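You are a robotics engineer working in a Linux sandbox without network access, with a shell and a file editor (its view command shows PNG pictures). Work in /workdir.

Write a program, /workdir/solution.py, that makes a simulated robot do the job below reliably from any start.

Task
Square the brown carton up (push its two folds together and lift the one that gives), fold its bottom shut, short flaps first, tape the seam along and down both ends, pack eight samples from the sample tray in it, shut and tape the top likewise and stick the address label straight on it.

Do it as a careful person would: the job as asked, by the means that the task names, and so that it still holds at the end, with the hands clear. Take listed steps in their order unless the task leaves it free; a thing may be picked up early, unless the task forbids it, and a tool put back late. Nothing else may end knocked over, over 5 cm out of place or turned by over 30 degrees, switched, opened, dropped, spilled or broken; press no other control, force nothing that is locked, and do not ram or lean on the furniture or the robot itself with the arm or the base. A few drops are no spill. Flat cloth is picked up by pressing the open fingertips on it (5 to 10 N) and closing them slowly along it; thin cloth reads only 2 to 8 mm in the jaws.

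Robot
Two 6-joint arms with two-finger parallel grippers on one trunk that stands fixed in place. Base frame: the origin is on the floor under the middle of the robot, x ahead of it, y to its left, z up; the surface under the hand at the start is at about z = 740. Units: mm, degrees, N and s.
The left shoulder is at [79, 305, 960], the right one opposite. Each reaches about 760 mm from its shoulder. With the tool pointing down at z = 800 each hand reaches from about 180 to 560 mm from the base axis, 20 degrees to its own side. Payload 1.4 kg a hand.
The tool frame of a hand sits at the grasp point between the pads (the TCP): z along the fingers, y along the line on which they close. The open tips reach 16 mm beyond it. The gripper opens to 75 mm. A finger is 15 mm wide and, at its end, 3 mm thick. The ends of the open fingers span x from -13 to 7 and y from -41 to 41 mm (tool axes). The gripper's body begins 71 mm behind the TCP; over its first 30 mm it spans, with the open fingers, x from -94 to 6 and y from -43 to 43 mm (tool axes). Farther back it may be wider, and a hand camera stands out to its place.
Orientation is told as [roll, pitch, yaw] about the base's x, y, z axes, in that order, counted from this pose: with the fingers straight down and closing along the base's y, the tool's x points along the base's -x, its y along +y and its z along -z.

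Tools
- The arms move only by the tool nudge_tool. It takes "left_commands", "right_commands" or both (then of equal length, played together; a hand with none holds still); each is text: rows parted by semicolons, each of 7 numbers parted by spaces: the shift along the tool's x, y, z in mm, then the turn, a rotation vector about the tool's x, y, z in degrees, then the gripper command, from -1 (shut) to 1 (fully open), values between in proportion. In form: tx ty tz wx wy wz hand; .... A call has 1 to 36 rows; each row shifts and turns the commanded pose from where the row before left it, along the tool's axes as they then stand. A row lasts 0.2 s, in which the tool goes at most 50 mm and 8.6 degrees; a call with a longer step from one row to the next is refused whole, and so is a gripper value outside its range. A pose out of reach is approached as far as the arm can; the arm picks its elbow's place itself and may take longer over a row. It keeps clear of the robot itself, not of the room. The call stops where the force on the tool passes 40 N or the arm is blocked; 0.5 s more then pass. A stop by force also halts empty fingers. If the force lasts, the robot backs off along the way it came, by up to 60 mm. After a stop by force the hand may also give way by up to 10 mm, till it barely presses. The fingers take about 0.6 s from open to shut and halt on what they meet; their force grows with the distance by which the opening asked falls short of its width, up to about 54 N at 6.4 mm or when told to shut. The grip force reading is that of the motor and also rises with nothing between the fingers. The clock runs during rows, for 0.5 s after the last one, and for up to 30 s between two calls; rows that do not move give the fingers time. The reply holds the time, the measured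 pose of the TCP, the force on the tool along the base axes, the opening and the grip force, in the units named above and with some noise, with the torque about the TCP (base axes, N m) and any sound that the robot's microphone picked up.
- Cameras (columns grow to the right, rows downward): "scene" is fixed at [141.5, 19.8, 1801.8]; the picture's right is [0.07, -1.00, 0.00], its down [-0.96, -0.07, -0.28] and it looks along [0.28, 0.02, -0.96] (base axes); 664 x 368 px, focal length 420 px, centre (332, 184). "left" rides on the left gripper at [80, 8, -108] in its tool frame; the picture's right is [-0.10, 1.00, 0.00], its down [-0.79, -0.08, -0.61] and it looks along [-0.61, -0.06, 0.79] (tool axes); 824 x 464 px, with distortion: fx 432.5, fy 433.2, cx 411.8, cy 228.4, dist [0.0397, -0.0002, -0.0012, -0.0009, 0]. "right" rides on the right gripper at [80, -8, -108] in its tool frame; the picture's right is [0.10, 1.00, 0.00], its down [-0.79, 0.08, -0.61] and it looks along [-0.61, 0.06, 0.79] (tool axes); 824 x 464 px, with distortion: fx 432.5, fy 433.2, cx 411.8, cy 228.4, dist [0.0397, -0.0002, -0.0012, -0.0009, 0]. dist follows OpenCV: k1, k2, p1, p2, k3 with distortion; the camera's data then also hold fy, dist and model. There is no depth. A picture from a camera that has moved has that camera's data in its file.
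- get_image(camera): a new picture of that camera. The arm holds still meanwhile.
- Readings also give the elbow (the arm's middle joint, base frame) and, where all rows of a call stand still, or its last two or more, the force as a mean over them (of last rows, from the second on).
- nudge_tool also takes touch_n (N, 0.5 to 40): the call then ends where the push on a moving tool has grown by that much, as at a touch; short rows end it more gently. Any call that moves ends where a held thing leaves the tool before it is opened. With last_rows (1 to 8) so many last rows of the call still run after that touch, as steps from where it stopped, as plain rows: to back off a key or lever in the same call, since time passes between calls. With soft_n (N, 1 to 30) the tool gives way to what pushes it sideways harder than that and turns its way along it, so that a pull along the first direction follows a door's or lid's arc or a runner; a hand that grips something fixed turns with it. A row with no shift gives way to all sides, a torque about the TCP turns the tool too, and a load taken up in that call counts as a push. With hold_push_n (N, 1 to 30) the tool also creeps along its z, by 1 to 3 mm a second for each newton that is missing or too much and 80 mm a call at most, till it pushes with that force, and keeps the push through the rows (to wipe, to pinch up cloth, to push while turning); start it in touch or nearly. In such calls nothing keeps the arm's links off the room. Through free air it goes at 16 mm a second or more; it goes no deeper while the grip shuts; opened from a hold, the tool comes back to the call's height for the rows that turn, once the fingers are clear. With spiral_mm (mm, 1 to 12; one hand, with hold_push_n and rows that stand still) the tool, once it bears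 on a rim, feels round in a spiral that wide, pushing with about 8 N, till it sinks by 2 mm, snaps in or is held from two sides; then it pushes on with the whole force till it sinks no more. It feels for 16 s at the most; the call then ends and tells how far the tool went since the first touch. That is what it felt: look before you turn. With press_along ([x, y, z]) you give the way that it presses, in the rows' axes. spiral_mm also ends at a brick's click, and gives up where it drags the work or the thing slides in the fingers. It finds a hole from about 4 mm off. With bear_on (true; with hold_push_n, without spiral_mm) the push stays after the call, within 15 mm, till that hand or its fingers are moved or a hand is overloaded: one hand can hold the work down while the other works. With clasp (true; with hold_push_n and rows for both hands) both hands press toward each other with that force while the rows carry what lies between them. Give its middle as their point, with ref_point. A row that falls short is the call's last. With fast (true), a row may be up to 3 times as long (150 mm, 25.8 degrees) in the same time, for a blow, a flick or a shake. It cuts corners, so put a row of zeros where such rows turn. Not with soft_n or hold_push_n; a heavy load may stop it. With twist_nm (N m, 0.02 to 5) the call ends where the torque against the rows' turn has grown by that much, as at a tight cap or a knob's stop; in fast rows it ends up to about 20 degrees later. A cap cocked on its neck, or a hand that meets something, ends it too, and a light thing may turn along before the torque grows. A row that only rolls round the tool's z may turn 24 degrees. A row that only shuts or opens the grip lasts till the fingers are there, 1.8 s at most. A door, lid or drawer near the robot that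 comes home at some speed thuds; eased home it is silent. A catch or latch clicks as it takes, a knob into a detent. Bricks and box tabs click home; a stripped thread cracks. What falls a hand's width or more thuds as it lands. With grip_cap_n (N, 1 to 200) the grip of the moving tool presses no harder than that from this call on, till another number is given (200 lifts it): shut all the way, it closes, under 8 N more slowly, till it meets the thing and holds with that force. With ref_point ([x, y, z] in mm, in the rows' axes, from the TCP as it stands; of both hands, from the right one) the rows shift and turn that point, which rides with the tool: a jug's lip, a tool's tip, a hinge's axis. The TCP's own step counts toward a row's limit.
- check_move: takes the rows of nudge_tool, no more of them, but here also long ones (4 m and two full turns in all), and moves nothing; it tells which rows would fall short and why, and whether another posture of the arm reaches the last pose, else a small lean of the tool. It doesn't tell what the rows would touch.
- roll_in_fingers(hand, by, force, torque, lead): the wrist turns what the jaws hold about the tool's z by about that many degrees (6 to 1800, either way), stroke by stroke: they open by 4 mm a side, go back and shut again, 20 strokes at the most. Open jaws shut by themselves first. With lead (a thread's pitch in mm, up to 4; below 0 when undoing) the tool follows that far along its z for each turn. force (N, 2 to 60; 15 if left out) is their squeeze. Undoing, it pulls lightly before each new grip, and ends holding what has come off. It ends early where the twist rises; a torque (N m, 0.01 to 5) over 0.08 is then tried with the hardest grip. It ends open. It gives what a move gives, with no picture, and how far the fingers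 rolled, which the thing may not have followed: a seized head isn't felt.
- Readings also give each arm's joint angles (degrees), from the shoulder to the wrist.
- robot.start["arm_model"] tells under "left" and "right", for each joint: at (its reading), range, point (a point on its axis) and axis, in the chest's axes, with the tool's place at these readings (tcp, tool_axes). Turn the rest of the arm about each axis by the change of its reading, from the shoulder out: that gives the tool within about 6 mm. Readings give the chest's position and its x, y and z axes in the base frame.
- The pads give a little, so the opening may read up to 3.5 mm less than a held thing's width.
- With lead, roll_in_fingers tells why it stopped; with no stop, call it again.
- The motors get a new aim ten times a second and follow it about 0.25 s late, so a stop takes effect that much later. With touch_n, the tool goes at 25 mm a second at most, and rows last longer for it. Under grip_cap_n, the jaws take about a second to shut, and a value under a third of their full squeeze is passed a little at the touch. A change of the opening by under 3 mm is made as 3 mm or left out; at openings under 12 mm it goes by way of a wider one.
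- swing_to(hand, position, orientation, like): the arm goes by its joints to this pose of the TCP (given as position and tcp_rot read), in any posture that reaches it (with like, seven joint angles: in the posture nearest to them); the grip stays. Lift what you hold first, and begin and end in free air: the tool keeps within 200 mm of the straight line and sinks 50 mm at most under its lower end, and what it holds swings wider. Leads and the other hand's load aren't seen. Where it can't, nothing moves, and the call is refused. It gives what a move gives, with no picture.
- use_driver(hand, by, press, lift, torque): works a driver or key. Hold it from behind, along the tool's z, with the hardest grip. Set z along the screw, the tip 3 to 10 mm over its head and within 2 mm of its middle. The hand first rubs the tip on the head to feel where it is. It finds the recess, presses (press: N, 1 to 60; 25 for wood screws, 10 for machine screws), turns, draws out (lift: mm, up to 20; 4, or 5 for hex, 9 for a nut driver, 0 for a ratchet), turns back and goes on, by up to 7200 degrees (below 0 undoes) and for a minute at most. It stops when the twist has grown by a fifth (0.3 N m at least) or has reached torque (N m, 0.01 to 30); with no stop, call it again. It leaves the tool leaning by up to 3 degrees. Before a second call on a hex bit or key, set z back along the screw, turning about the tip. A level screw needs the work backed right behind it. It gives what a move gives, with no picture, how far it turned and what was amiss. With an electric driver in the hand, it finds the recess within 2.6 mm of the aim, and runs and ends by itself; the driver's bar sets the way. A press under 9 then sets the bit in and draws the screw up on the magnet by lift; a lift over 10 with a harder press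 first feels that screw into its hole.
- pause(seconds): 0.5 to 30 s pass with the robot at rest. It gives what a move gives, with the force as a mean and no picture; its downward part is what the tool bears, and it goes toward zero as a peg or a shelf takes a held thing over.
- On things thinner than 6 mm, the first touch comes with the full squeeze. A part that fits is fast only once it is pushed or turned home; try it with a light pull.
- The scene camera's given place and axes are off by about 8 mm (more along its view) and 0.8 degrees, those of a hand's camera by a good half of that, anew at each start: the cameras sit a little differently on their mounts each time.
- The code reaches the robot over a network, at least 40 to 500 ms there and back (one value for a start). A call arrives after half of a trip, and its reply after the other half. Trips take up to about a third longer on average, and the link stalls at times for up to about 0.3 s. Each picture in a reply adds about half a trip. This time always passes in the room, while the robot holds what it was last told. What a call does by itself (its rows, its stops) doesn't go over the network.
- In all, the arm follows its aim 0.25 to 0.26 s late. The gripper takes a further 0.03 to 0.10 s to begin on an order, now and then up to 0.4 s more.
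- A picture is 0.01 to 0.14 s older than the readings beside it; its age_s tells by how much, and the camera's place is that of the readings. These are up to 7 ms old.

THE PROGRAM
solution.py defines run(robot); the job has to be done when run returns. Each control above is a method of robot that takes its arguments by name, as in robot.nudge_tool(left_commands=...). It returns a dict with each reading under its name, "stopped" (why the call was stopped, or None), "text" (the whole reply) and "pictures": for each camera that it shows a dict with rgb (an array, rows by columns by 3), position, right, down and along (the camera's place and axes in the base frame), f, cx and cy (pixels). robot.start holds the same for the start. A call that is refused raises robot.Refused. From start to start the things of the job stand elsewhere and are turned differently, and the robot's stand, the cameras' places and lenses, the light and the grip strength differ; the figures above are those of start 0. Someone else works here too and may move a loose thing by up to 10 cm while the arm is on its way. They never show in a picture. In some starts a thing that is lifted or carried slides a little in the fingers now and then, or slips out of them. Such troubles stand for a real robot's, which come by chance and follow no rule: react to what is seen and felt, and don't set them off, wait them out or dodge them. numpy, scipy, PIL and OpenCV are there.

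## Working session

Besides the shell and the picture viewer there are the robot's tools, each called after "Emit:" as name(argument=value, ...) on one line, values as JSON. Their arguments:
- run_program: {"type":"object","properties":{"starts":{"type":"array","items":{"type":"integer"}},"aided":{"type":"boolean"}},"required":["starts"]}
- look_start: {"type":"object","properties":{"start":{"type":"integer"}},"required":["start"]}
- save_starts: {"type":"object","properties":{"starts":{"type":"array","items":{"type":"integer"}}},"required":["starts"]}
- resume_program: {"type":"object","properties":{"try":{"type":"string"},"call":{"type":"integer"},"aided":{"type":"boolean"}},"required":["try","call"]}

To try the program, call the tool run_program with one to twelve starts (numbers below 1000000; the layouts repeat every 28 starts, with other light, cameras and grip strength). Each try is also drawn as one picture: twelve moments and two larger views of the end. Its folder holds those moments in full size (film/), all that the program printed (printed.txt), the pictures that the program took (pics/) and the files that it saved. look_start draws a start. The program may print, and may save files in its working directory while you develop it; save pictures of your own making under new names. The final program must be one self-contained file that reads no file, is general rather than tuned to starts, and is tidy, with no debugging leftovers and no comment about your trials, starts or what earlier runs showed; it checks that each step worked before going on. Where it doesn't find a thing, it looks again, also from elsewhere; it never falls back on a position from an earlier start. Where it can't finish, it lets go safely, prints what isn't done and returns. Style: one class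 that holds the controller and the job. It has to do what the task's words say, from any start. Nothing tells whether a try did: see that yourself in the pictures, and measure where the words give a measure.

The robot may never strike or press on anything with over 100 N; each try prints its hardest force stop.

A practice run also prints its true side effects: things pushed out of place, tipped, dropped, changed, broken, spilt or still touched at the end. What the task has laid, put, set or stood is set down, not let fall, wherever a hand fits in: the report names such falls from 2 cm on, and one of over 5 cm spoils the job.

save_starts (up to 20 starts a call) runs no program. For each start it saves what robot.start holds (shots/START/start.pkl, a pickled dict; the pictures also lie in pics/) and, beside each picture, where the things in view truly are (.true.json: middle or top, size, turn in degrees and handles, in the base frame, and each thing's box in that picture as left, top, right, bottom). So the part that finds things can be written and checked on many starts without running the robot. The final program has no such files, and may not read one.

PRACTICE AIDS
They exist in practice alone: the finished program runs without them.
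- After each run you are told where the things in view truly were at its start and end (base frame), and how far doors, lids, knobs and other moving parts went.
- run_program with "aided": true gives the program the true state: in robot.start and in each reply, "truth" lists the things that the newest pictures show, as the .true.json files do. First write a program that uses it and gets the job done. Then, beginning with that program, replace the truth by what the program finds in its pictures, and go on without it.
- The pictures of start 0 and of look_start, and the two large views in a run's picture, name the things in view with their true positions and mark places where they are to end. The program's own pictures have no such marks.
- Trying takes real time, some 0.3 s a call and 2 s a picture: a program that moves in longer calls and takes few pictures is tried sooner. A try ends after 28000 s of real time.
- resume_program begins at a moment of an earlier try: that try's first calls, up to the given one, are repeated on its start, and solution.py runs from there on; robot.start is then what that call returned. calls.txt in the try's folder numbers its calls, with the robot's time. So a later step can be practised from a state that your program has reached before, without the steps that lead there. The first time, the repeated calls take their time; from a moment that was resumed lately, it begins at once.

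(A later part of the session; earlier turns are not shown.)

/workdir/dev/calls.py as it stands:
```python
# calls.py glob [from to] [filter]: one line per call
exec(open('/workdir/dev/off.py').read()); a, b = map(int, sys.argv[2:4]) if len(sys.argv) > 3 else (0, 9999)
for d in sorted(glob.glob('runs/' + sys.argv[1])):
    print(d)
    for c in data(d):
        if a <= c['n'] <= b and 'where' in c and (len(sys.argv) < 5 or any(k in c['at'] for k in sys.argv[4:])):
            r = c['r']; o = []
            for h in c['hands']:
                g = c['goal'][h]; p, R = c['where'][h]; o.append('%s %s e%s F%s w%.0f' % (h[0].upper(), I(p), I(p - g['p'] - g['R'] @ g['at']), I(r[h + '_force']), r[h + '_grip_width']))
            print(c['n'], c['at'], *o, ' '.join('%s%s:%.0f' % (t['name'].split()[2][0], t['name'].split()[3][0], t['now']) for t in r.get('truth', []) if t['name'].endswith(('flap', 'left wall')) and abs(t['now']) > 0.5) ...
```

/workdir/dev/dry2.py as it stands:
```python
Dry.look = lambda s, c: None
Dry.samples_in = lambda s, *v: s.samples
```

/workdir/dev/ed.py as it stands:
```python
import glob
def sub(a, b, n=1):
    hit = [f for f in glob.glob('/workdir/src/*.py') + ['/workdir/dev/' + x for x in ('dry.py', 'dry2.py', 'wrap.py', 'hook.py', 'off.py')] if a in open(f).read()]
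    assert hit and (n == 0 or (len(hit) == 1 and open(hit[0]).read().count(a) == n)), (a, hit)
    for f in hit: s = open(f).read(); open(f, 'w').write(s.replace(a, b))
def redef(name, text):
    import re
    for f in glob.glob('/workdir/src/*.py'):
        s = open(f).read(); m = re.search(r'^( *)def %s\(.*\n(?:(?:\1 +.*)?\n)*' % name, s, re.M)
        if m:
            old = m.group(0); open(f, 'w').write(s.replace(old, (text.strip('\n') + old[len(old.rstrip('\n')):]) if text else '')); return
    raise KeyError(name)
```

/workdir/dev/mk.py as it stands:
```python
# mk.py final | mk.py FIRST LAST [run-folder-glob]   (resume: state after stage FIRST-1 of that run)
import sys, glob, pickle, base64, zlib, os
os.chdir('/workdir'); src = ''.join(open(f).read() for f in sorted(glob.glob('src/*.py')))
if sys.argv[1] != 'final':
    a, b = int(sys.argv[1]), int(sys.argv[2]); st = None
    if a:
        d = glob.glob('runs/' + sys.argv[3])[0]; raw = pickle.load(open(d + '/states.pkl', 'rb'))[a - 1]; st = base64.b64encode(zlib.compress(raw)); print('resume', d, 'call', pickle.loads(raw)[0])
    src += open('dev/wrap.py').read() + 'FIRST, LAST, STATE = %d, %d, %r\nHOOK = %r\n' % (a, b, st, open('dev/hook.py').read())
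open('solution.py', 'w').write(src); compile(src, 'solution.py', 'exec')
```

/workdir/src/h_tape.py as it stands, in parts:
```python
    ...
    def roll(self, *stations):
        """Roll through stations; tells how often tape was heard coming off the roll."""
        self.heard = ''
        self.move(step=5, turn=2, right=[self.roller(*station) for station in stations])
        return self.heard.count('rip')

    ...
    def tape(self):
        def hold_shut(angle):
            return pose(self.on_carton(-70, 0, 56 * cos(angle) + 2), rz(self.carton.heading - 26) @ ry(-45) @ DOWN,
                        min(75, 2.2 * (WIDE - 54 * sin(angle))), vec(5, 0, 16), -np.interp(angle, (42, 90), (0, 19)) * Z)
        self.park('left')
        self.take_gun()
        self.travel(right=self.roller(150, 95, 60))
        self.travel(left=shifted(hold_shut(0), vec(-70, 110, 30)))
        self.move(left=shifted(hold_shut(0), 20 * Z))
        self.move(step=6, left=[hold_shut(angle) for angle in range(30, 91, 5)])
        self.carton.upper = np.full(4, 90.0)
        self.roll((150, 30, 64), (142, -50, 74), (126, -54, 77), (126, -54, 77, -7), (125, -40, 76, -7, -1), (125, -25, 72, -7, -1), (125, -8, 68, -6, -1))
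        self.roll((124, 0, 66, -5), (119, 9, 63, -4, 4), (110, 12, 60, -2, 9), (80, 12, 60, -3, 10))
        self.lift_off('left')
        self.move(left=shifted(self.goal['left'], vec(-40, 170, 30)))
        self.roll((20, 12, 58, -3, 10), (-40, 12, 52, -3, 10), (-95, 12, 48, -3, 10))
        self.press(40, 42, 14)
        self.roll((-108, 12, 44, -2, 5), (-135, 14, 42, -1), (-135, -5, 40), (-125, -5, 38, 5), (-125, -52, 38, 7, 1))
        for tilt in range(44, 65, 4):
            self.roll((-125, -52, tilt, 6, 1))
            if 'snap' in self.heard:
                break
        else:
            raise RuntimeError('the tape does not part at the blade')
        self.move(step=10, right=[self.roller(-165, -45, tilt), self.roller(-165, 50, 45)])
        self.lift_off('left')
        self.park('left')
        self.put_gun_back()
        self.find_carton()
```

```bash
cd /workdir; cat > tmp/e.py <<'EOF'
exec(open('/workdir/dev/ed.py').read())
sub("self.roll((124, 0, 66, -5), (119, 9, 63, -4, 4), (110, 12, 60, -2, 9), (80, 12, 60, -3, 10))",
    "self.roll((124, 0, 66, -5), (119, 10, 64, -4, 1), (108, 13, 62, -4, 2), (92, 12, 60, -3, 5), (78, 12, 60, -3, 10))")
EOF
python tmp/e.py; python dev/mk.py 10 12 080_start22
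```

```text
resume runs/080_start22 call 457
```

Emit:
resume_program(try="080_start22", call=457, aided=true)

```text
start 22: the program ran to its end; ended at 1316 s after 69 calls; force stops 0; side effects: none; picture: runs/081_start22/film.png
truly, at the start (base frame, mm): brown carton middle [409.0, 0.0, 742.0], turned -80.0 degrees; sample middle [466.0, 299.0, 768.0], turned -114.0 degrees; brown carton inside top [360.0, -8.0, 818.0], turned -80.0 degrees; sample middle [294.0, 258.0, 768.0], turned -110.0 degrees; sample middle [391.0, 319.0, 768.0], turned -103.0 degrees; sample middle [315.0, 339.0, 768.0], turned -117.0 degrees; sample middle [369.0, 238.0, 768.0], turned -96.0 degrees; sample middle [520.0, 198.0, 768.0], turned -93.0 degrees; sample middle [444.0, 218.0, 768.0], turned -107.0 degrees; sample middle [541.0, 279.0, 768.0], turned -100.0 degrees; address label middle [385.0, -514.0, 820.0], turned -90.0 degrees; brown carton front bottom flap middle [316.0, -16.0, 742.0], turned to 0.0 degrees (shut 90.0, open 0.0); brown carton left bottom flap middle [314.0, 19.0, 748.0], turned to 0.0 degrees (shut 90.0, open 0.0); sample tray middle [417.0, 268.0, 746.0], turned -105.0 degrees; brown carton back bottom flap middle [342.0, -164.0, 751.0], turned to 0.0 degrees (shut 90.0, open 0.0); brown carton left wall middle [403.0, 35.0, 748.0], turned to 2.0 degrees (shut 90.0, open 0.0)
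truly, at the end (base frame, mm): brown carton middle [405.0, 36.0, 797.0], turned 17.0 degrees; address label middle [439.0, -69.0, 855.0], turned -73.0 degrees; brown carton left top flap middle [357.0, -59.0, 849.0], turned to 90.0 degrees (shut 90.0, open 0.0); brown carton front top flap middle [416.0, 0.0, 853.0], turned to 90.3 degrees (shut 90.0, open 0.0); brown carton back top flap middle [438.0, -74.0, 853.0], turned to 90.3 degrees (shut 90.0, open 0.0); brown carton left wall middle [320.0, -70.0, 797.0], turned to 90.1 degrees (shut 90.0, open 0.0); brown carton back wall middle [449.0, -111.0, 797.0], turned to 89.9 degrees (shut 90.0, open 0.0); brown carton right top flap middle [497.0, -15.0, 849.0], turned to 90.0 degrees (shut 90.0, open 0.0); brown carton front bottom flap middle [416.0, 0.0, 742.0], turned to 90.0 degrees (shut 90.0, open 0.0); red tape gun middle [379.0, -365.0, 774.0], turned 0.0 degrees; sample tray middle [418.0, 268.0, 746.0], turned -105.0 degrees; brown carton right wall middle [534.0, -5.0, 797.0], turned to 90.1 degrees (shut 90.0, open 0.0); tape gun tray middle [380.0, -441.0, 746.0], turned -90.0 degrees; label feeder middle [411.0, -514.0, 782.0], turned -90.0 degrees
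truly, parts that move: brown carton front bottom flap turns from 90 (shut) to 0 (open) degrees: 0 at the start, 0 to 90.2 on the way, 90 at the end; brown carton left bottom flap turns from 90 (shut) to 0 (open) degrees: 0 at the start, 0 to 89.9 on the way, 89.7 at the end; brown carton back bottom flap turns from 90 (shut) to 0 (open) degrees: 0 at the start, 0 to 90.2 on the way, 90 at the end; brown carton left wall turns from 90 (shut) to 0 (open) degrees: 2 at the start, 2 to 90.2 on the way, 90.1 at the end; brown carton front top flap turns from 90 (shut) to 0 (open) degrees: 1.4 at the start, -17.8 to 90.3 on the way, 90.3 at the end; brown carton left top flap turns from 90 (shut) to 0 (open) degrees: 1.2 at the start, -4.1 to 135.6 on the way, 90 at the end; brown carton back top flap turns from 90 (shut) to 0 (open) degrees: 1.4 at the start, 0.7 to 90.3 on the way, 90.3 at the end; brown carton back wall turns from 90 (shut) to 0 (open) degrees: 89.8 at the start, 89.8 to 89.9 on the way, 89.9 at the end
done
```

```bash
cd /workdir; cat runs/081_start22/log.txt | sed 's/ [a-z][a-z]:[-0-9]*//g' | cut -c1-170; python dev/calls.py '081*' 496 530 label press | cut -c1-70; ls runs/081_start22/pics/*.png | sed 's/.*\///' | tr '\n' ' '
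```

```text
== 10 tape #457 t1144
#467 roll 150,30,64 rips 0 lag -1,2,5 F 1,0,-3  T om 64 roller 146,7,32 c 405,37,17 q 46,57,13,85
#468 roll 142,-50,74 rips 0 lag -1,5,6 F 2,-1,-3  T om 73 roller 136,7,-47 c 405,37,17 q 43,56,13,88
#469 roll 126,-54,77 rips 0 lag 4,5,6 F -4,1,-4  T om 75 roller 126,7,-49 c 405,37,17 q 44,59,13,88
#470 roll 126,-54,77,-7 rips 1 lag -2,7,3 F 10,-1,-3  T om 75 roller 126,9,-54 c 405,37,17 q 45,58,12,88
#471 roll 125,-40,76,-7,-1 rips 1 lag 0,7,4 F 10,0,-4  T om 73 roller 126,9,-38 c 405,37,17 q 44,61,12,87
#472 roll 125,-25,72,-7,-1 rips 1 lag -2,9,5 F 8,0,-4  T om 71 roller 124,11,-23 c 405,37,17 q 50,59,11,85
#473 roll 125,-8,68,-6,-1 rips 0 lag -3,8,4 F 9,-1,-4  T om 67 roller 127,12,-5 c 405,37,17 q 56,56,11,83
#474 roll 124,0,66,-5 rips 1 lag -8,10,4 F 6,-1,-2  T om 66 roller 121,12,3 c 405,37,17 q 62,51,11,85
#475 roll 119,10,64,-4,1 rips 0 lag -20,12,4 F 4,-1,0  T om 68 roller 102,16,12 c 405,37,17 q 66,52,10,84
#476 roll 108,13,62,-4,2 rips 0 lag -30,12,0 F 4,-1,-1  T om 68 roller 82,17,11 c 405,37,17 q 75,48,10,85
#477 roll 92,12,60,-3,5 rips 0 lag -19,12,1 F 4,-1,2  T om 63 roller 78,18,11 c 405,37,17 q 84,41,11,84
#478 roll 78,12,60,-3,10 rips 1 lag -18,11,0 F 3,-1,7  T om 63 roller 65,14,12 c 405,37,17 q 90,38,11,84
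#481 roll 20,12,58,-3,10 rips 2 lag -20,11,0 F 3,-1,7  T om 61 roller 6,14,11 c 405,37,17 q 110,32,11,82
#482 roll -40,12,52,-3,10 rips 2 lag -16,10,0 F 2,0,8  T om 54 roller -50,13,11 c 405,37,17 q 130,26,10,77
#483 roll -95,12,48,-3,10 rips 2 lag -14,8,-1 F 2,0,6  T om 50 roller -102,12,12 c 405,37,17 q 143,30,10,70
#486 roll -108,12,44,-2,5 rips 0 lag -28,0,-20 F 0,0,-4  T om 52 roller -131,2,-9 c 405,37,17 q 149,29,11,71
#487 roll -135,14,42,-1 rips 0 lag -7,2,-3 F -1,0,-4  T om 43 roller -137,7,10 c 405,37,17 q 153,34,9,62
#488 roll -135,-5,40 rips 0 lag 0,1,2 F 1,-1,-4  T om 40 roller -131,4,-4 c 405,37,17 q 159,24,9,62
#489 roll -125,-5,38,5 rips 1 lag -5,1,-3 F -5,0,-3  T om 40 roller -127,5,-9 c 405,37,17 q 160,19,9,64
#490 roll -125,-52,38,7,1 rips 2 lag -5,-2,-7 F -7,0,-1 snap T om 41 roller -127,2,-61 c 405,37,17 q 163,10,9,52
#491 roll -125,-52,44,6,1 rips 0 lag -5,-2,-6 F -4,-2,-4  T om 46 roller -126,2,-60 c 405,37,17 q 162,6,11,67
#492 roll -125,-52,48,6,1 rips 0 lag -4,-1,-4 F -5,-3,-2 snap T om 50 roller -127,5,-60 c 405,37,17 q 158,10,11,68
#505 carton 413,-41,798 hd 16.2 cor 90.1 89,90,91,90 ok 0.91/1 | T ('405,37,797', 17.0)
== 11 take #505 t1254
== 12 label #509 t1271
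   label 3,-35,66 yaw 0.0 1 [855.0, 872.0]
   label 2,-34,58 yaw 0.0 0 [854.0, 855.0]
   label 2,-34,58 yaw 0.0 0 [854.0, 855.0]
#526 carton 413,-40,798 hd 15.6 cor 90.1 90,90,93,90 ok 0.69/17 | T ('405,36,797', 17.0)
   label 2,-34,58 yaw 0.0 0 [854.0, 855.0]
== done #526 t1315
runs/081_start22
506 take_label:1089 R 300,-529,862 e-1,3,2 F-1,1,1 w30 ft:90 lt:90 bt:
507 take_label:1090 R 320,-516,818 e-2,3,-2 F1,-3,-1 w30 ft:90 lt:90 b
508 take_label:1091 R 324,-518,829 e2,2,9 F-3,0,8 w0 ft:90 lt:90 bt:90
509 take_label:1092 R 323,-518,918 e1,2,-2 F1,-2,0 w0 ft:90 lt:90 bt:9
510 lay_label:1098 R 396,-80,953 e-2,2,0 F0,0,1 w0 bt:90 lt:90 ft:90 r
511 lay_label:1099 R 383,-85,868 e1,2,2 F3,0,2 w0 lt:90 bt:90 ft:90 lw
512 press:982 L 463,-64,891 e4,-4,0 F-1,0,-1 w0 lt:90 bt:90 rt:90 ft:9
513 press:983 L 460,-58,859 e2,-3,1 F-1,2,13 w0 bt:90 rt:90 lt:90 ft:9
514 lay_label:1102 R 325,-103,876 e0,2,1 F1,1,-2 w11 bt:90 rt:90 lt:90
515 lay_label:1103 R 316,-224,905 e-1,2,-3 F0,0,-1 w11 bt:90 rt:90 ft:
517 press:982 L 427,-85,889 e3,-5,-1 F2,-2,0 w0 bt:90 ft:90 lt:90 rt:9
518 press:983 L 424,-77,858 e1,-2,0 F0,-1,12 w0 bt:90 ft:90 lt:90 rt:9
520 press:982 L 385,-96,889 e1,-5,-2 F2,-3,-1 w0 bt:90 lt:90 ft:90 lw:
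521 press:983 L 382,-90,858 e0,-3,0 F2,0,12 w0 bt:90 lt:90 ft:90 lw:90
511_scene.png 558_left.png 559_right.png 560_scene.png 579_left.png 580_right.png 581_scene.png 
```

View /workdir/runs/081_start22/film.png

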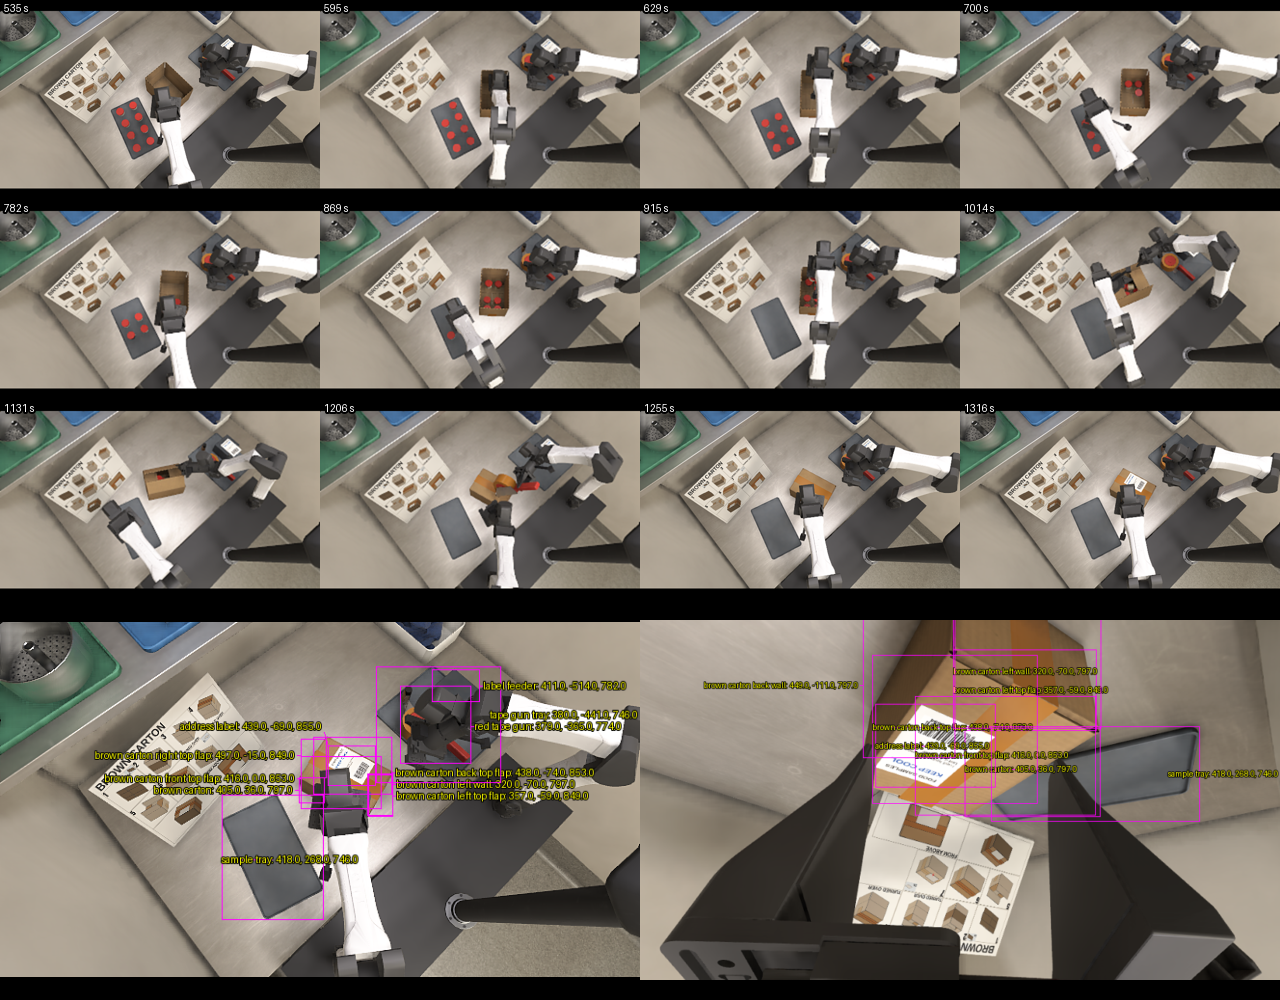

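```bash
cd /workdir; python - <<'EOF'
import cv2, numpy as np
d='runs/081_start22/pics/'
ims=[cv2.imread(d+f)[::-1,::-1] for f in ('558_left.png','559_right.png','579_left.png','580_right.png')]
cv2.imwrite('tmp/a.png', np.vstack([np.hstack([i[:,100:760] for i in ims[:2]]), np.hstack([i[:,100:760] for i in ims[2:]])]))
EOF
cat tmp/t5.py
```

```text
exec(open('dev/off.py').read())
def face(d,k,files,end,up):
    st=state(d,k); job=Packer.__new__(Packer); vars(job).update(st); job.robot=Replay(d); o=[]
    for v in views(job,files):
        c=job.carton; u,w=np.meshgrid(np.arange(-90,90,.5),np.arange(80,-80,-.5)); P=c.middle+np.stack([u*0+end*113.5,u,w*up],-1)@rz(c.heading).T
        px=np.float32(project(v,P)); im=cv2.remap(v.rgb,px,None,cv2.INTER_LINEAR); m=pick(shade(v,'tape'),px)>0
        for dd in (0,20,40,60): cv2.line(im,(0,40+2*dd),(30,40+2*dd),(0,0,255),1)
        im2=im.copy(); im2[m]=(0,255,0); o.append(np.vstack([im,im2]))
        print(v.fn[-13:],'tape',I(np.median(im[60:120,160:200].reshape(-1,3)*v.balance,0)),'card',I(np.median(im[60:120,70:110].reshape(-1,3)*v.balance,0)))
    return o
d=folder('077*'); p=pics(d)
cv2.imwrite('tmp/a.png',np.hstack(face(d,5,p[-8:-7],-1,1)+face(d,6,p[-3:-1],-1,-1))[...,::-1])
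```

View /workdir/tmp/a.png

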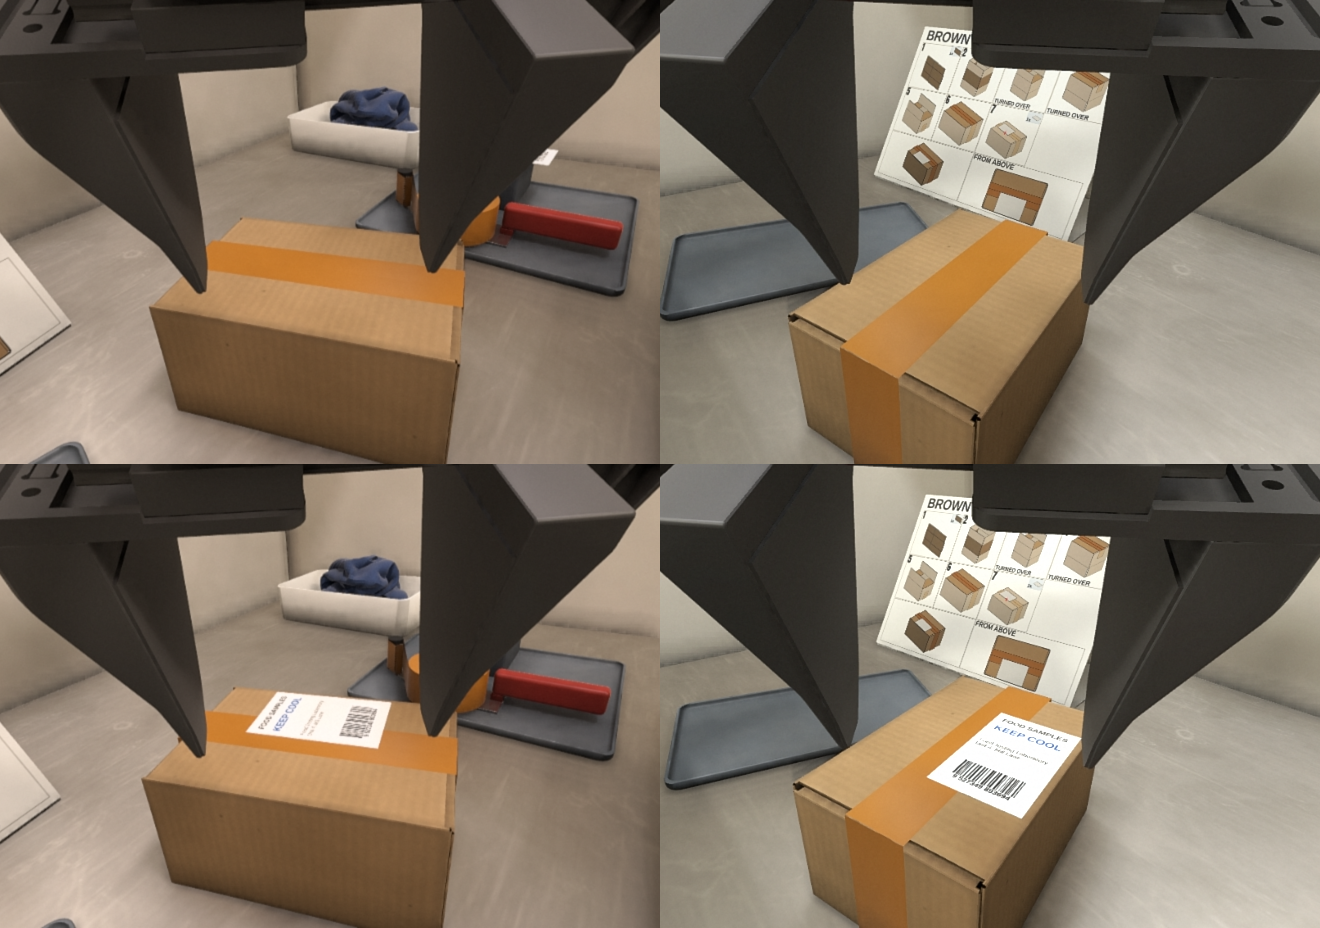

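```bash
cd /workdir; python dev/calls.py '0[56][64]_start*' 0 999 squeeze | sed 's/ [a-z][tb]:[-0-9]*//g; s/ w0//g' | awk '/^runs/{n=0} {n++} n<=10' | cut -c1-120
```

```text
runs/054_start2Traceback (most recent call last):
  File "/workdir/dev/calls.py", line 6, in <module>
    if a <= c['n'] <= b and 'where' in c and (len(sys.argv) < 5 or any(k in c['at'] for k in sys.argv[4:])):
            ~^^^^^
TypeError: tuple indices must be integers or slices, not str
```

```bash
cd /workdir; for g in '056*' '064*'; do python dev/calls.py "$g" 0 999 squeeze; done | sed 's/ [a-z][tb]:[-0-9]*//g; s/ w0//g; s/squeeze//' | awk '/^runs/{n=0} {n++} n<=9 && n!=2' | cut -c1-120
```

```text
runs/056_start16
73 :766 L 445,297,743 e-2,0,-2 F1,0,0 R 454,-91,748 e-1,0,-3 F0,0,-1 lw:2 
79 :774 L 440,477,931 e-4,-1,-1 F-4,-2,0  
80 :775 R 451,108,856 e-1,-2,13 F0,-4,12  
81 :776  
82 :777 R 454,-56,888 e-1,-1,-3 F-3,0,-1  
83 :778 R 453,-55,930 e-1,0,0 F-4,-1,-1  
runs/056_start22
73 :766 L 428,111,744 e-1,1,-1 F1,1,0 R 429,-278,748 e-1,0,-2 F1,-1,-1 lw:2 
79 :774 L 426,290,932 e-3,-1,-1 F2,0,0  
80 :775 R 428,-85,853 e-1,-7,12 F-1,-5,18  
81 :776  
82 :777 R 428,-243,889 e-1,-1,0 F-3,0,0  
83 :778 R 429,-243,927 e0,-1,-2 F1,0,-1  
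runs/056_start7
runs/064_start2
73 :788 L 443,186,745 e-2,-1,0 F1,0,0 R 445,-201,749 e0,1,-3 F0,-1,0 lw:2 
79 :796 L 443,365,935 e-2,-2,2 F-2,-1,-1  
80 :797 R 443,-8,855 e-2,-7,11 F1,-6,13  
81 :798  
82 :799 R 443,-166,889 e-2,-1,-2 F1,0,1  
83 :800 R 443,-166,927 e-1,-1,-4 F0,-1,0  
runs/064_start25
73 :788 L 438,114,746 e-2,1,0 F-2,0,-1 R 433,-273,750 e-3,1,-1 F2,-1,-1 lw:2 
79 :796 L 443,293,933 e1,-1,0 F1,0,0  
80 :797 R 436,-74,843 e-2,0,1 F-3,-1,-1 lw:2 
81 :798 lw:2 
82 :799 R 433,-240,890 e-2,-1,0 F-2,1,0  
83 :800 R 436,-240,928 e0,-1,-2 F1,0,0  
runs/064_start7
80 :788 L 444,206,743 e0,0,-2 F2,1,-1 R 430,-176,755 e4,5,3 F3,1,-1 lw:2 
86 :796 L 450,386,932 e-3,-1,0 F-4,-2,-2  
87 :797 R 439,31,855 e3,3,12 F-3,-3,-1 lw:2 
88 :798 lw:2 
89 :799 R 429,-134,895 e2,1,4 F3,1,1  
90 :800 R 428,-135,934 e1,1,3 F0,0,-1  
```

```bash
cd /workdir; (for g in 056_start16 056_start22 064_start2 064_start25; do python dev/calls.py "$g" 72 78 both; done; python dev/calls.py 064_start7 79 85 both) | sed 's/ [a-z][tb]:[-0-9]*//g; s/ w0//g; s/both:[0-9]*//' | cut -c1-120
```

```text
runs/056_start16
72  L 444,298,742 e-3,1,3 F-1,1,16 R 455,-92,742 e0,-1,3 F0,0,13 lw:2 
74  L 446,286,743 e-1,-2,-1 F-1,8,-1 R 457,-80,753 e2,2,-1 F1,-8,-1 lw:2 
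75  L 446,285,743 e-1,-3,-1 F2,19,1 R 456,-79,757 e1,3,-2 F3,-17,0 lw:5 
76  L 446,285,743 e-1,-3,-1 F2,19,-3 R 456,-77,769 e1,2,-3 F0,-19,1 lw:10 
77  L 446,287,743 e-1,-1,-1 F0,13,-2 R 456,-70,794 e1,3,-3 F1,-12,1 lw:19 
78  L 450,215,746 e1,-3,2 F1,5,-1 R 450,23,893 e-3,-1,1 F0,-3,5 lw:106 
runs/056_start22
72  L 429,111,743 e0,1,4 F1,1,12 R 430,-279,741 e1,-1,2 F0,-1,9 lw:2 
74  L 429,99,746 e0,-2,2 F-2,10,1 R 428,-267,752 e-1,2,-1 F1,-10,-1 lw:2 
75  L 428,98,746 e-1,-3,1 F-2,20,-1 R 428,-267,755 e-2,2,-3 F0,-19,-2 lw:3 
76  L 428,98,746 e0,-3,2 F2,18,-1 R 428,-266,767 e-2,1,-3 F0,-19,0 lw:8 
77  L 429,100,746 e0,-1,1 F3,13,3 R 429,-259,793 e0,1,-3 F-1,-14,1 lw:18 
78  L 430,29,746 e1,-1,2 F0,4,-2 R 426,-165,892 e-3,-2,2 F-2,-4,4 lw:105 
runs/064_start2
72  L 445,185,743 e-1,-1,4 F-1,1,13 R 443,-203,743 e-1,-1,4 F-2,-1,13 lw:2 
74  L 445,175,746 e0,-3,1 F3,8,2 R 444,-191,754 e0,2,-1 F-1,-9,-1 lw:2 
75  L 443,174,746 e-2,-4,1 F4,18,0 R 443,-190,757 e-1,2,-2 F-1,-18,0 lw:4 
76  L 443,173,745 e-2,-4,1 F-2,18,-1 R 443,-189,770 e-1,1,-3 F-1,-19,0 lw:9 
77  L 445,176,746 e0,-2,1 F1,13,-1 R 444,-182,795 e0,1,-3 F0,-13,1 lw:19 
78  L 445,104,748 e0,-4,3 F2,5,-1 R 439,-90,892 e-5,-3,0 F-4,-6,2 lw:105 
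runs/064_start25
72  L 439,113,743 e-1,0,4 F2,1,11 R 434,-266,742 e-2,9,3 F0,4,8 lw:2 
74  L 443,75,760 e4,-29,15 F-1,0,0 R 433,-235,766 e-2,31,12 F2,0,0 lw:2 
75  L 444,45,777 e5,-59,32 F-1,0,0 R 432,-207,786 e-4,58,27 F-2,0,0 lw:2 
76  L 443,45,776 e3,-59,31 F3,-1,-1 R 432,-205,797 e-4,58,26 F3,-2,-1 lw:2 
77  L 444,58,770 e4,-46,25 F3,-1,-1 R 434,-213,813 e-2,44,16 F2,0,-1 lw:2 
78  L 440,21,754 e1,-13,9 F-1,0,1 R 436,-151,891 e-1,9,0 F-1,0,-1 lw:2 
runs/064_start7
79  L 444,207,742 e0,1,3 F-2,2,12 R 433,-176,743 e7,5,4 F0,2,4 lw:2 
81  L 440,169,754 e-3,-28,11 F-1,0,1 R 433,-140,771 e7,33,17 F1,0,-1 lw:2 
82  L 437,141,771 e-6,-56,27 F0,0,0 R 436,-112,793 e10,60,34 F-1,0,0 lw:2 
83  L 438,141,773 e-6,-57,29 F-1,0,0 R 436,-110,804 e10,60,32 F0,0,-1 lw:2 
84  L 440,152,766 e-3,-45,22 F-3,0,1 R 437,-117,822 e10,46,25 F-2,-1,0 lw:2 
85  L 440,124,752 e-1,-13,8 F1,-1,3 R 437,-46,900 e6,12,8 F-4,-1,-1 lw:2 
```

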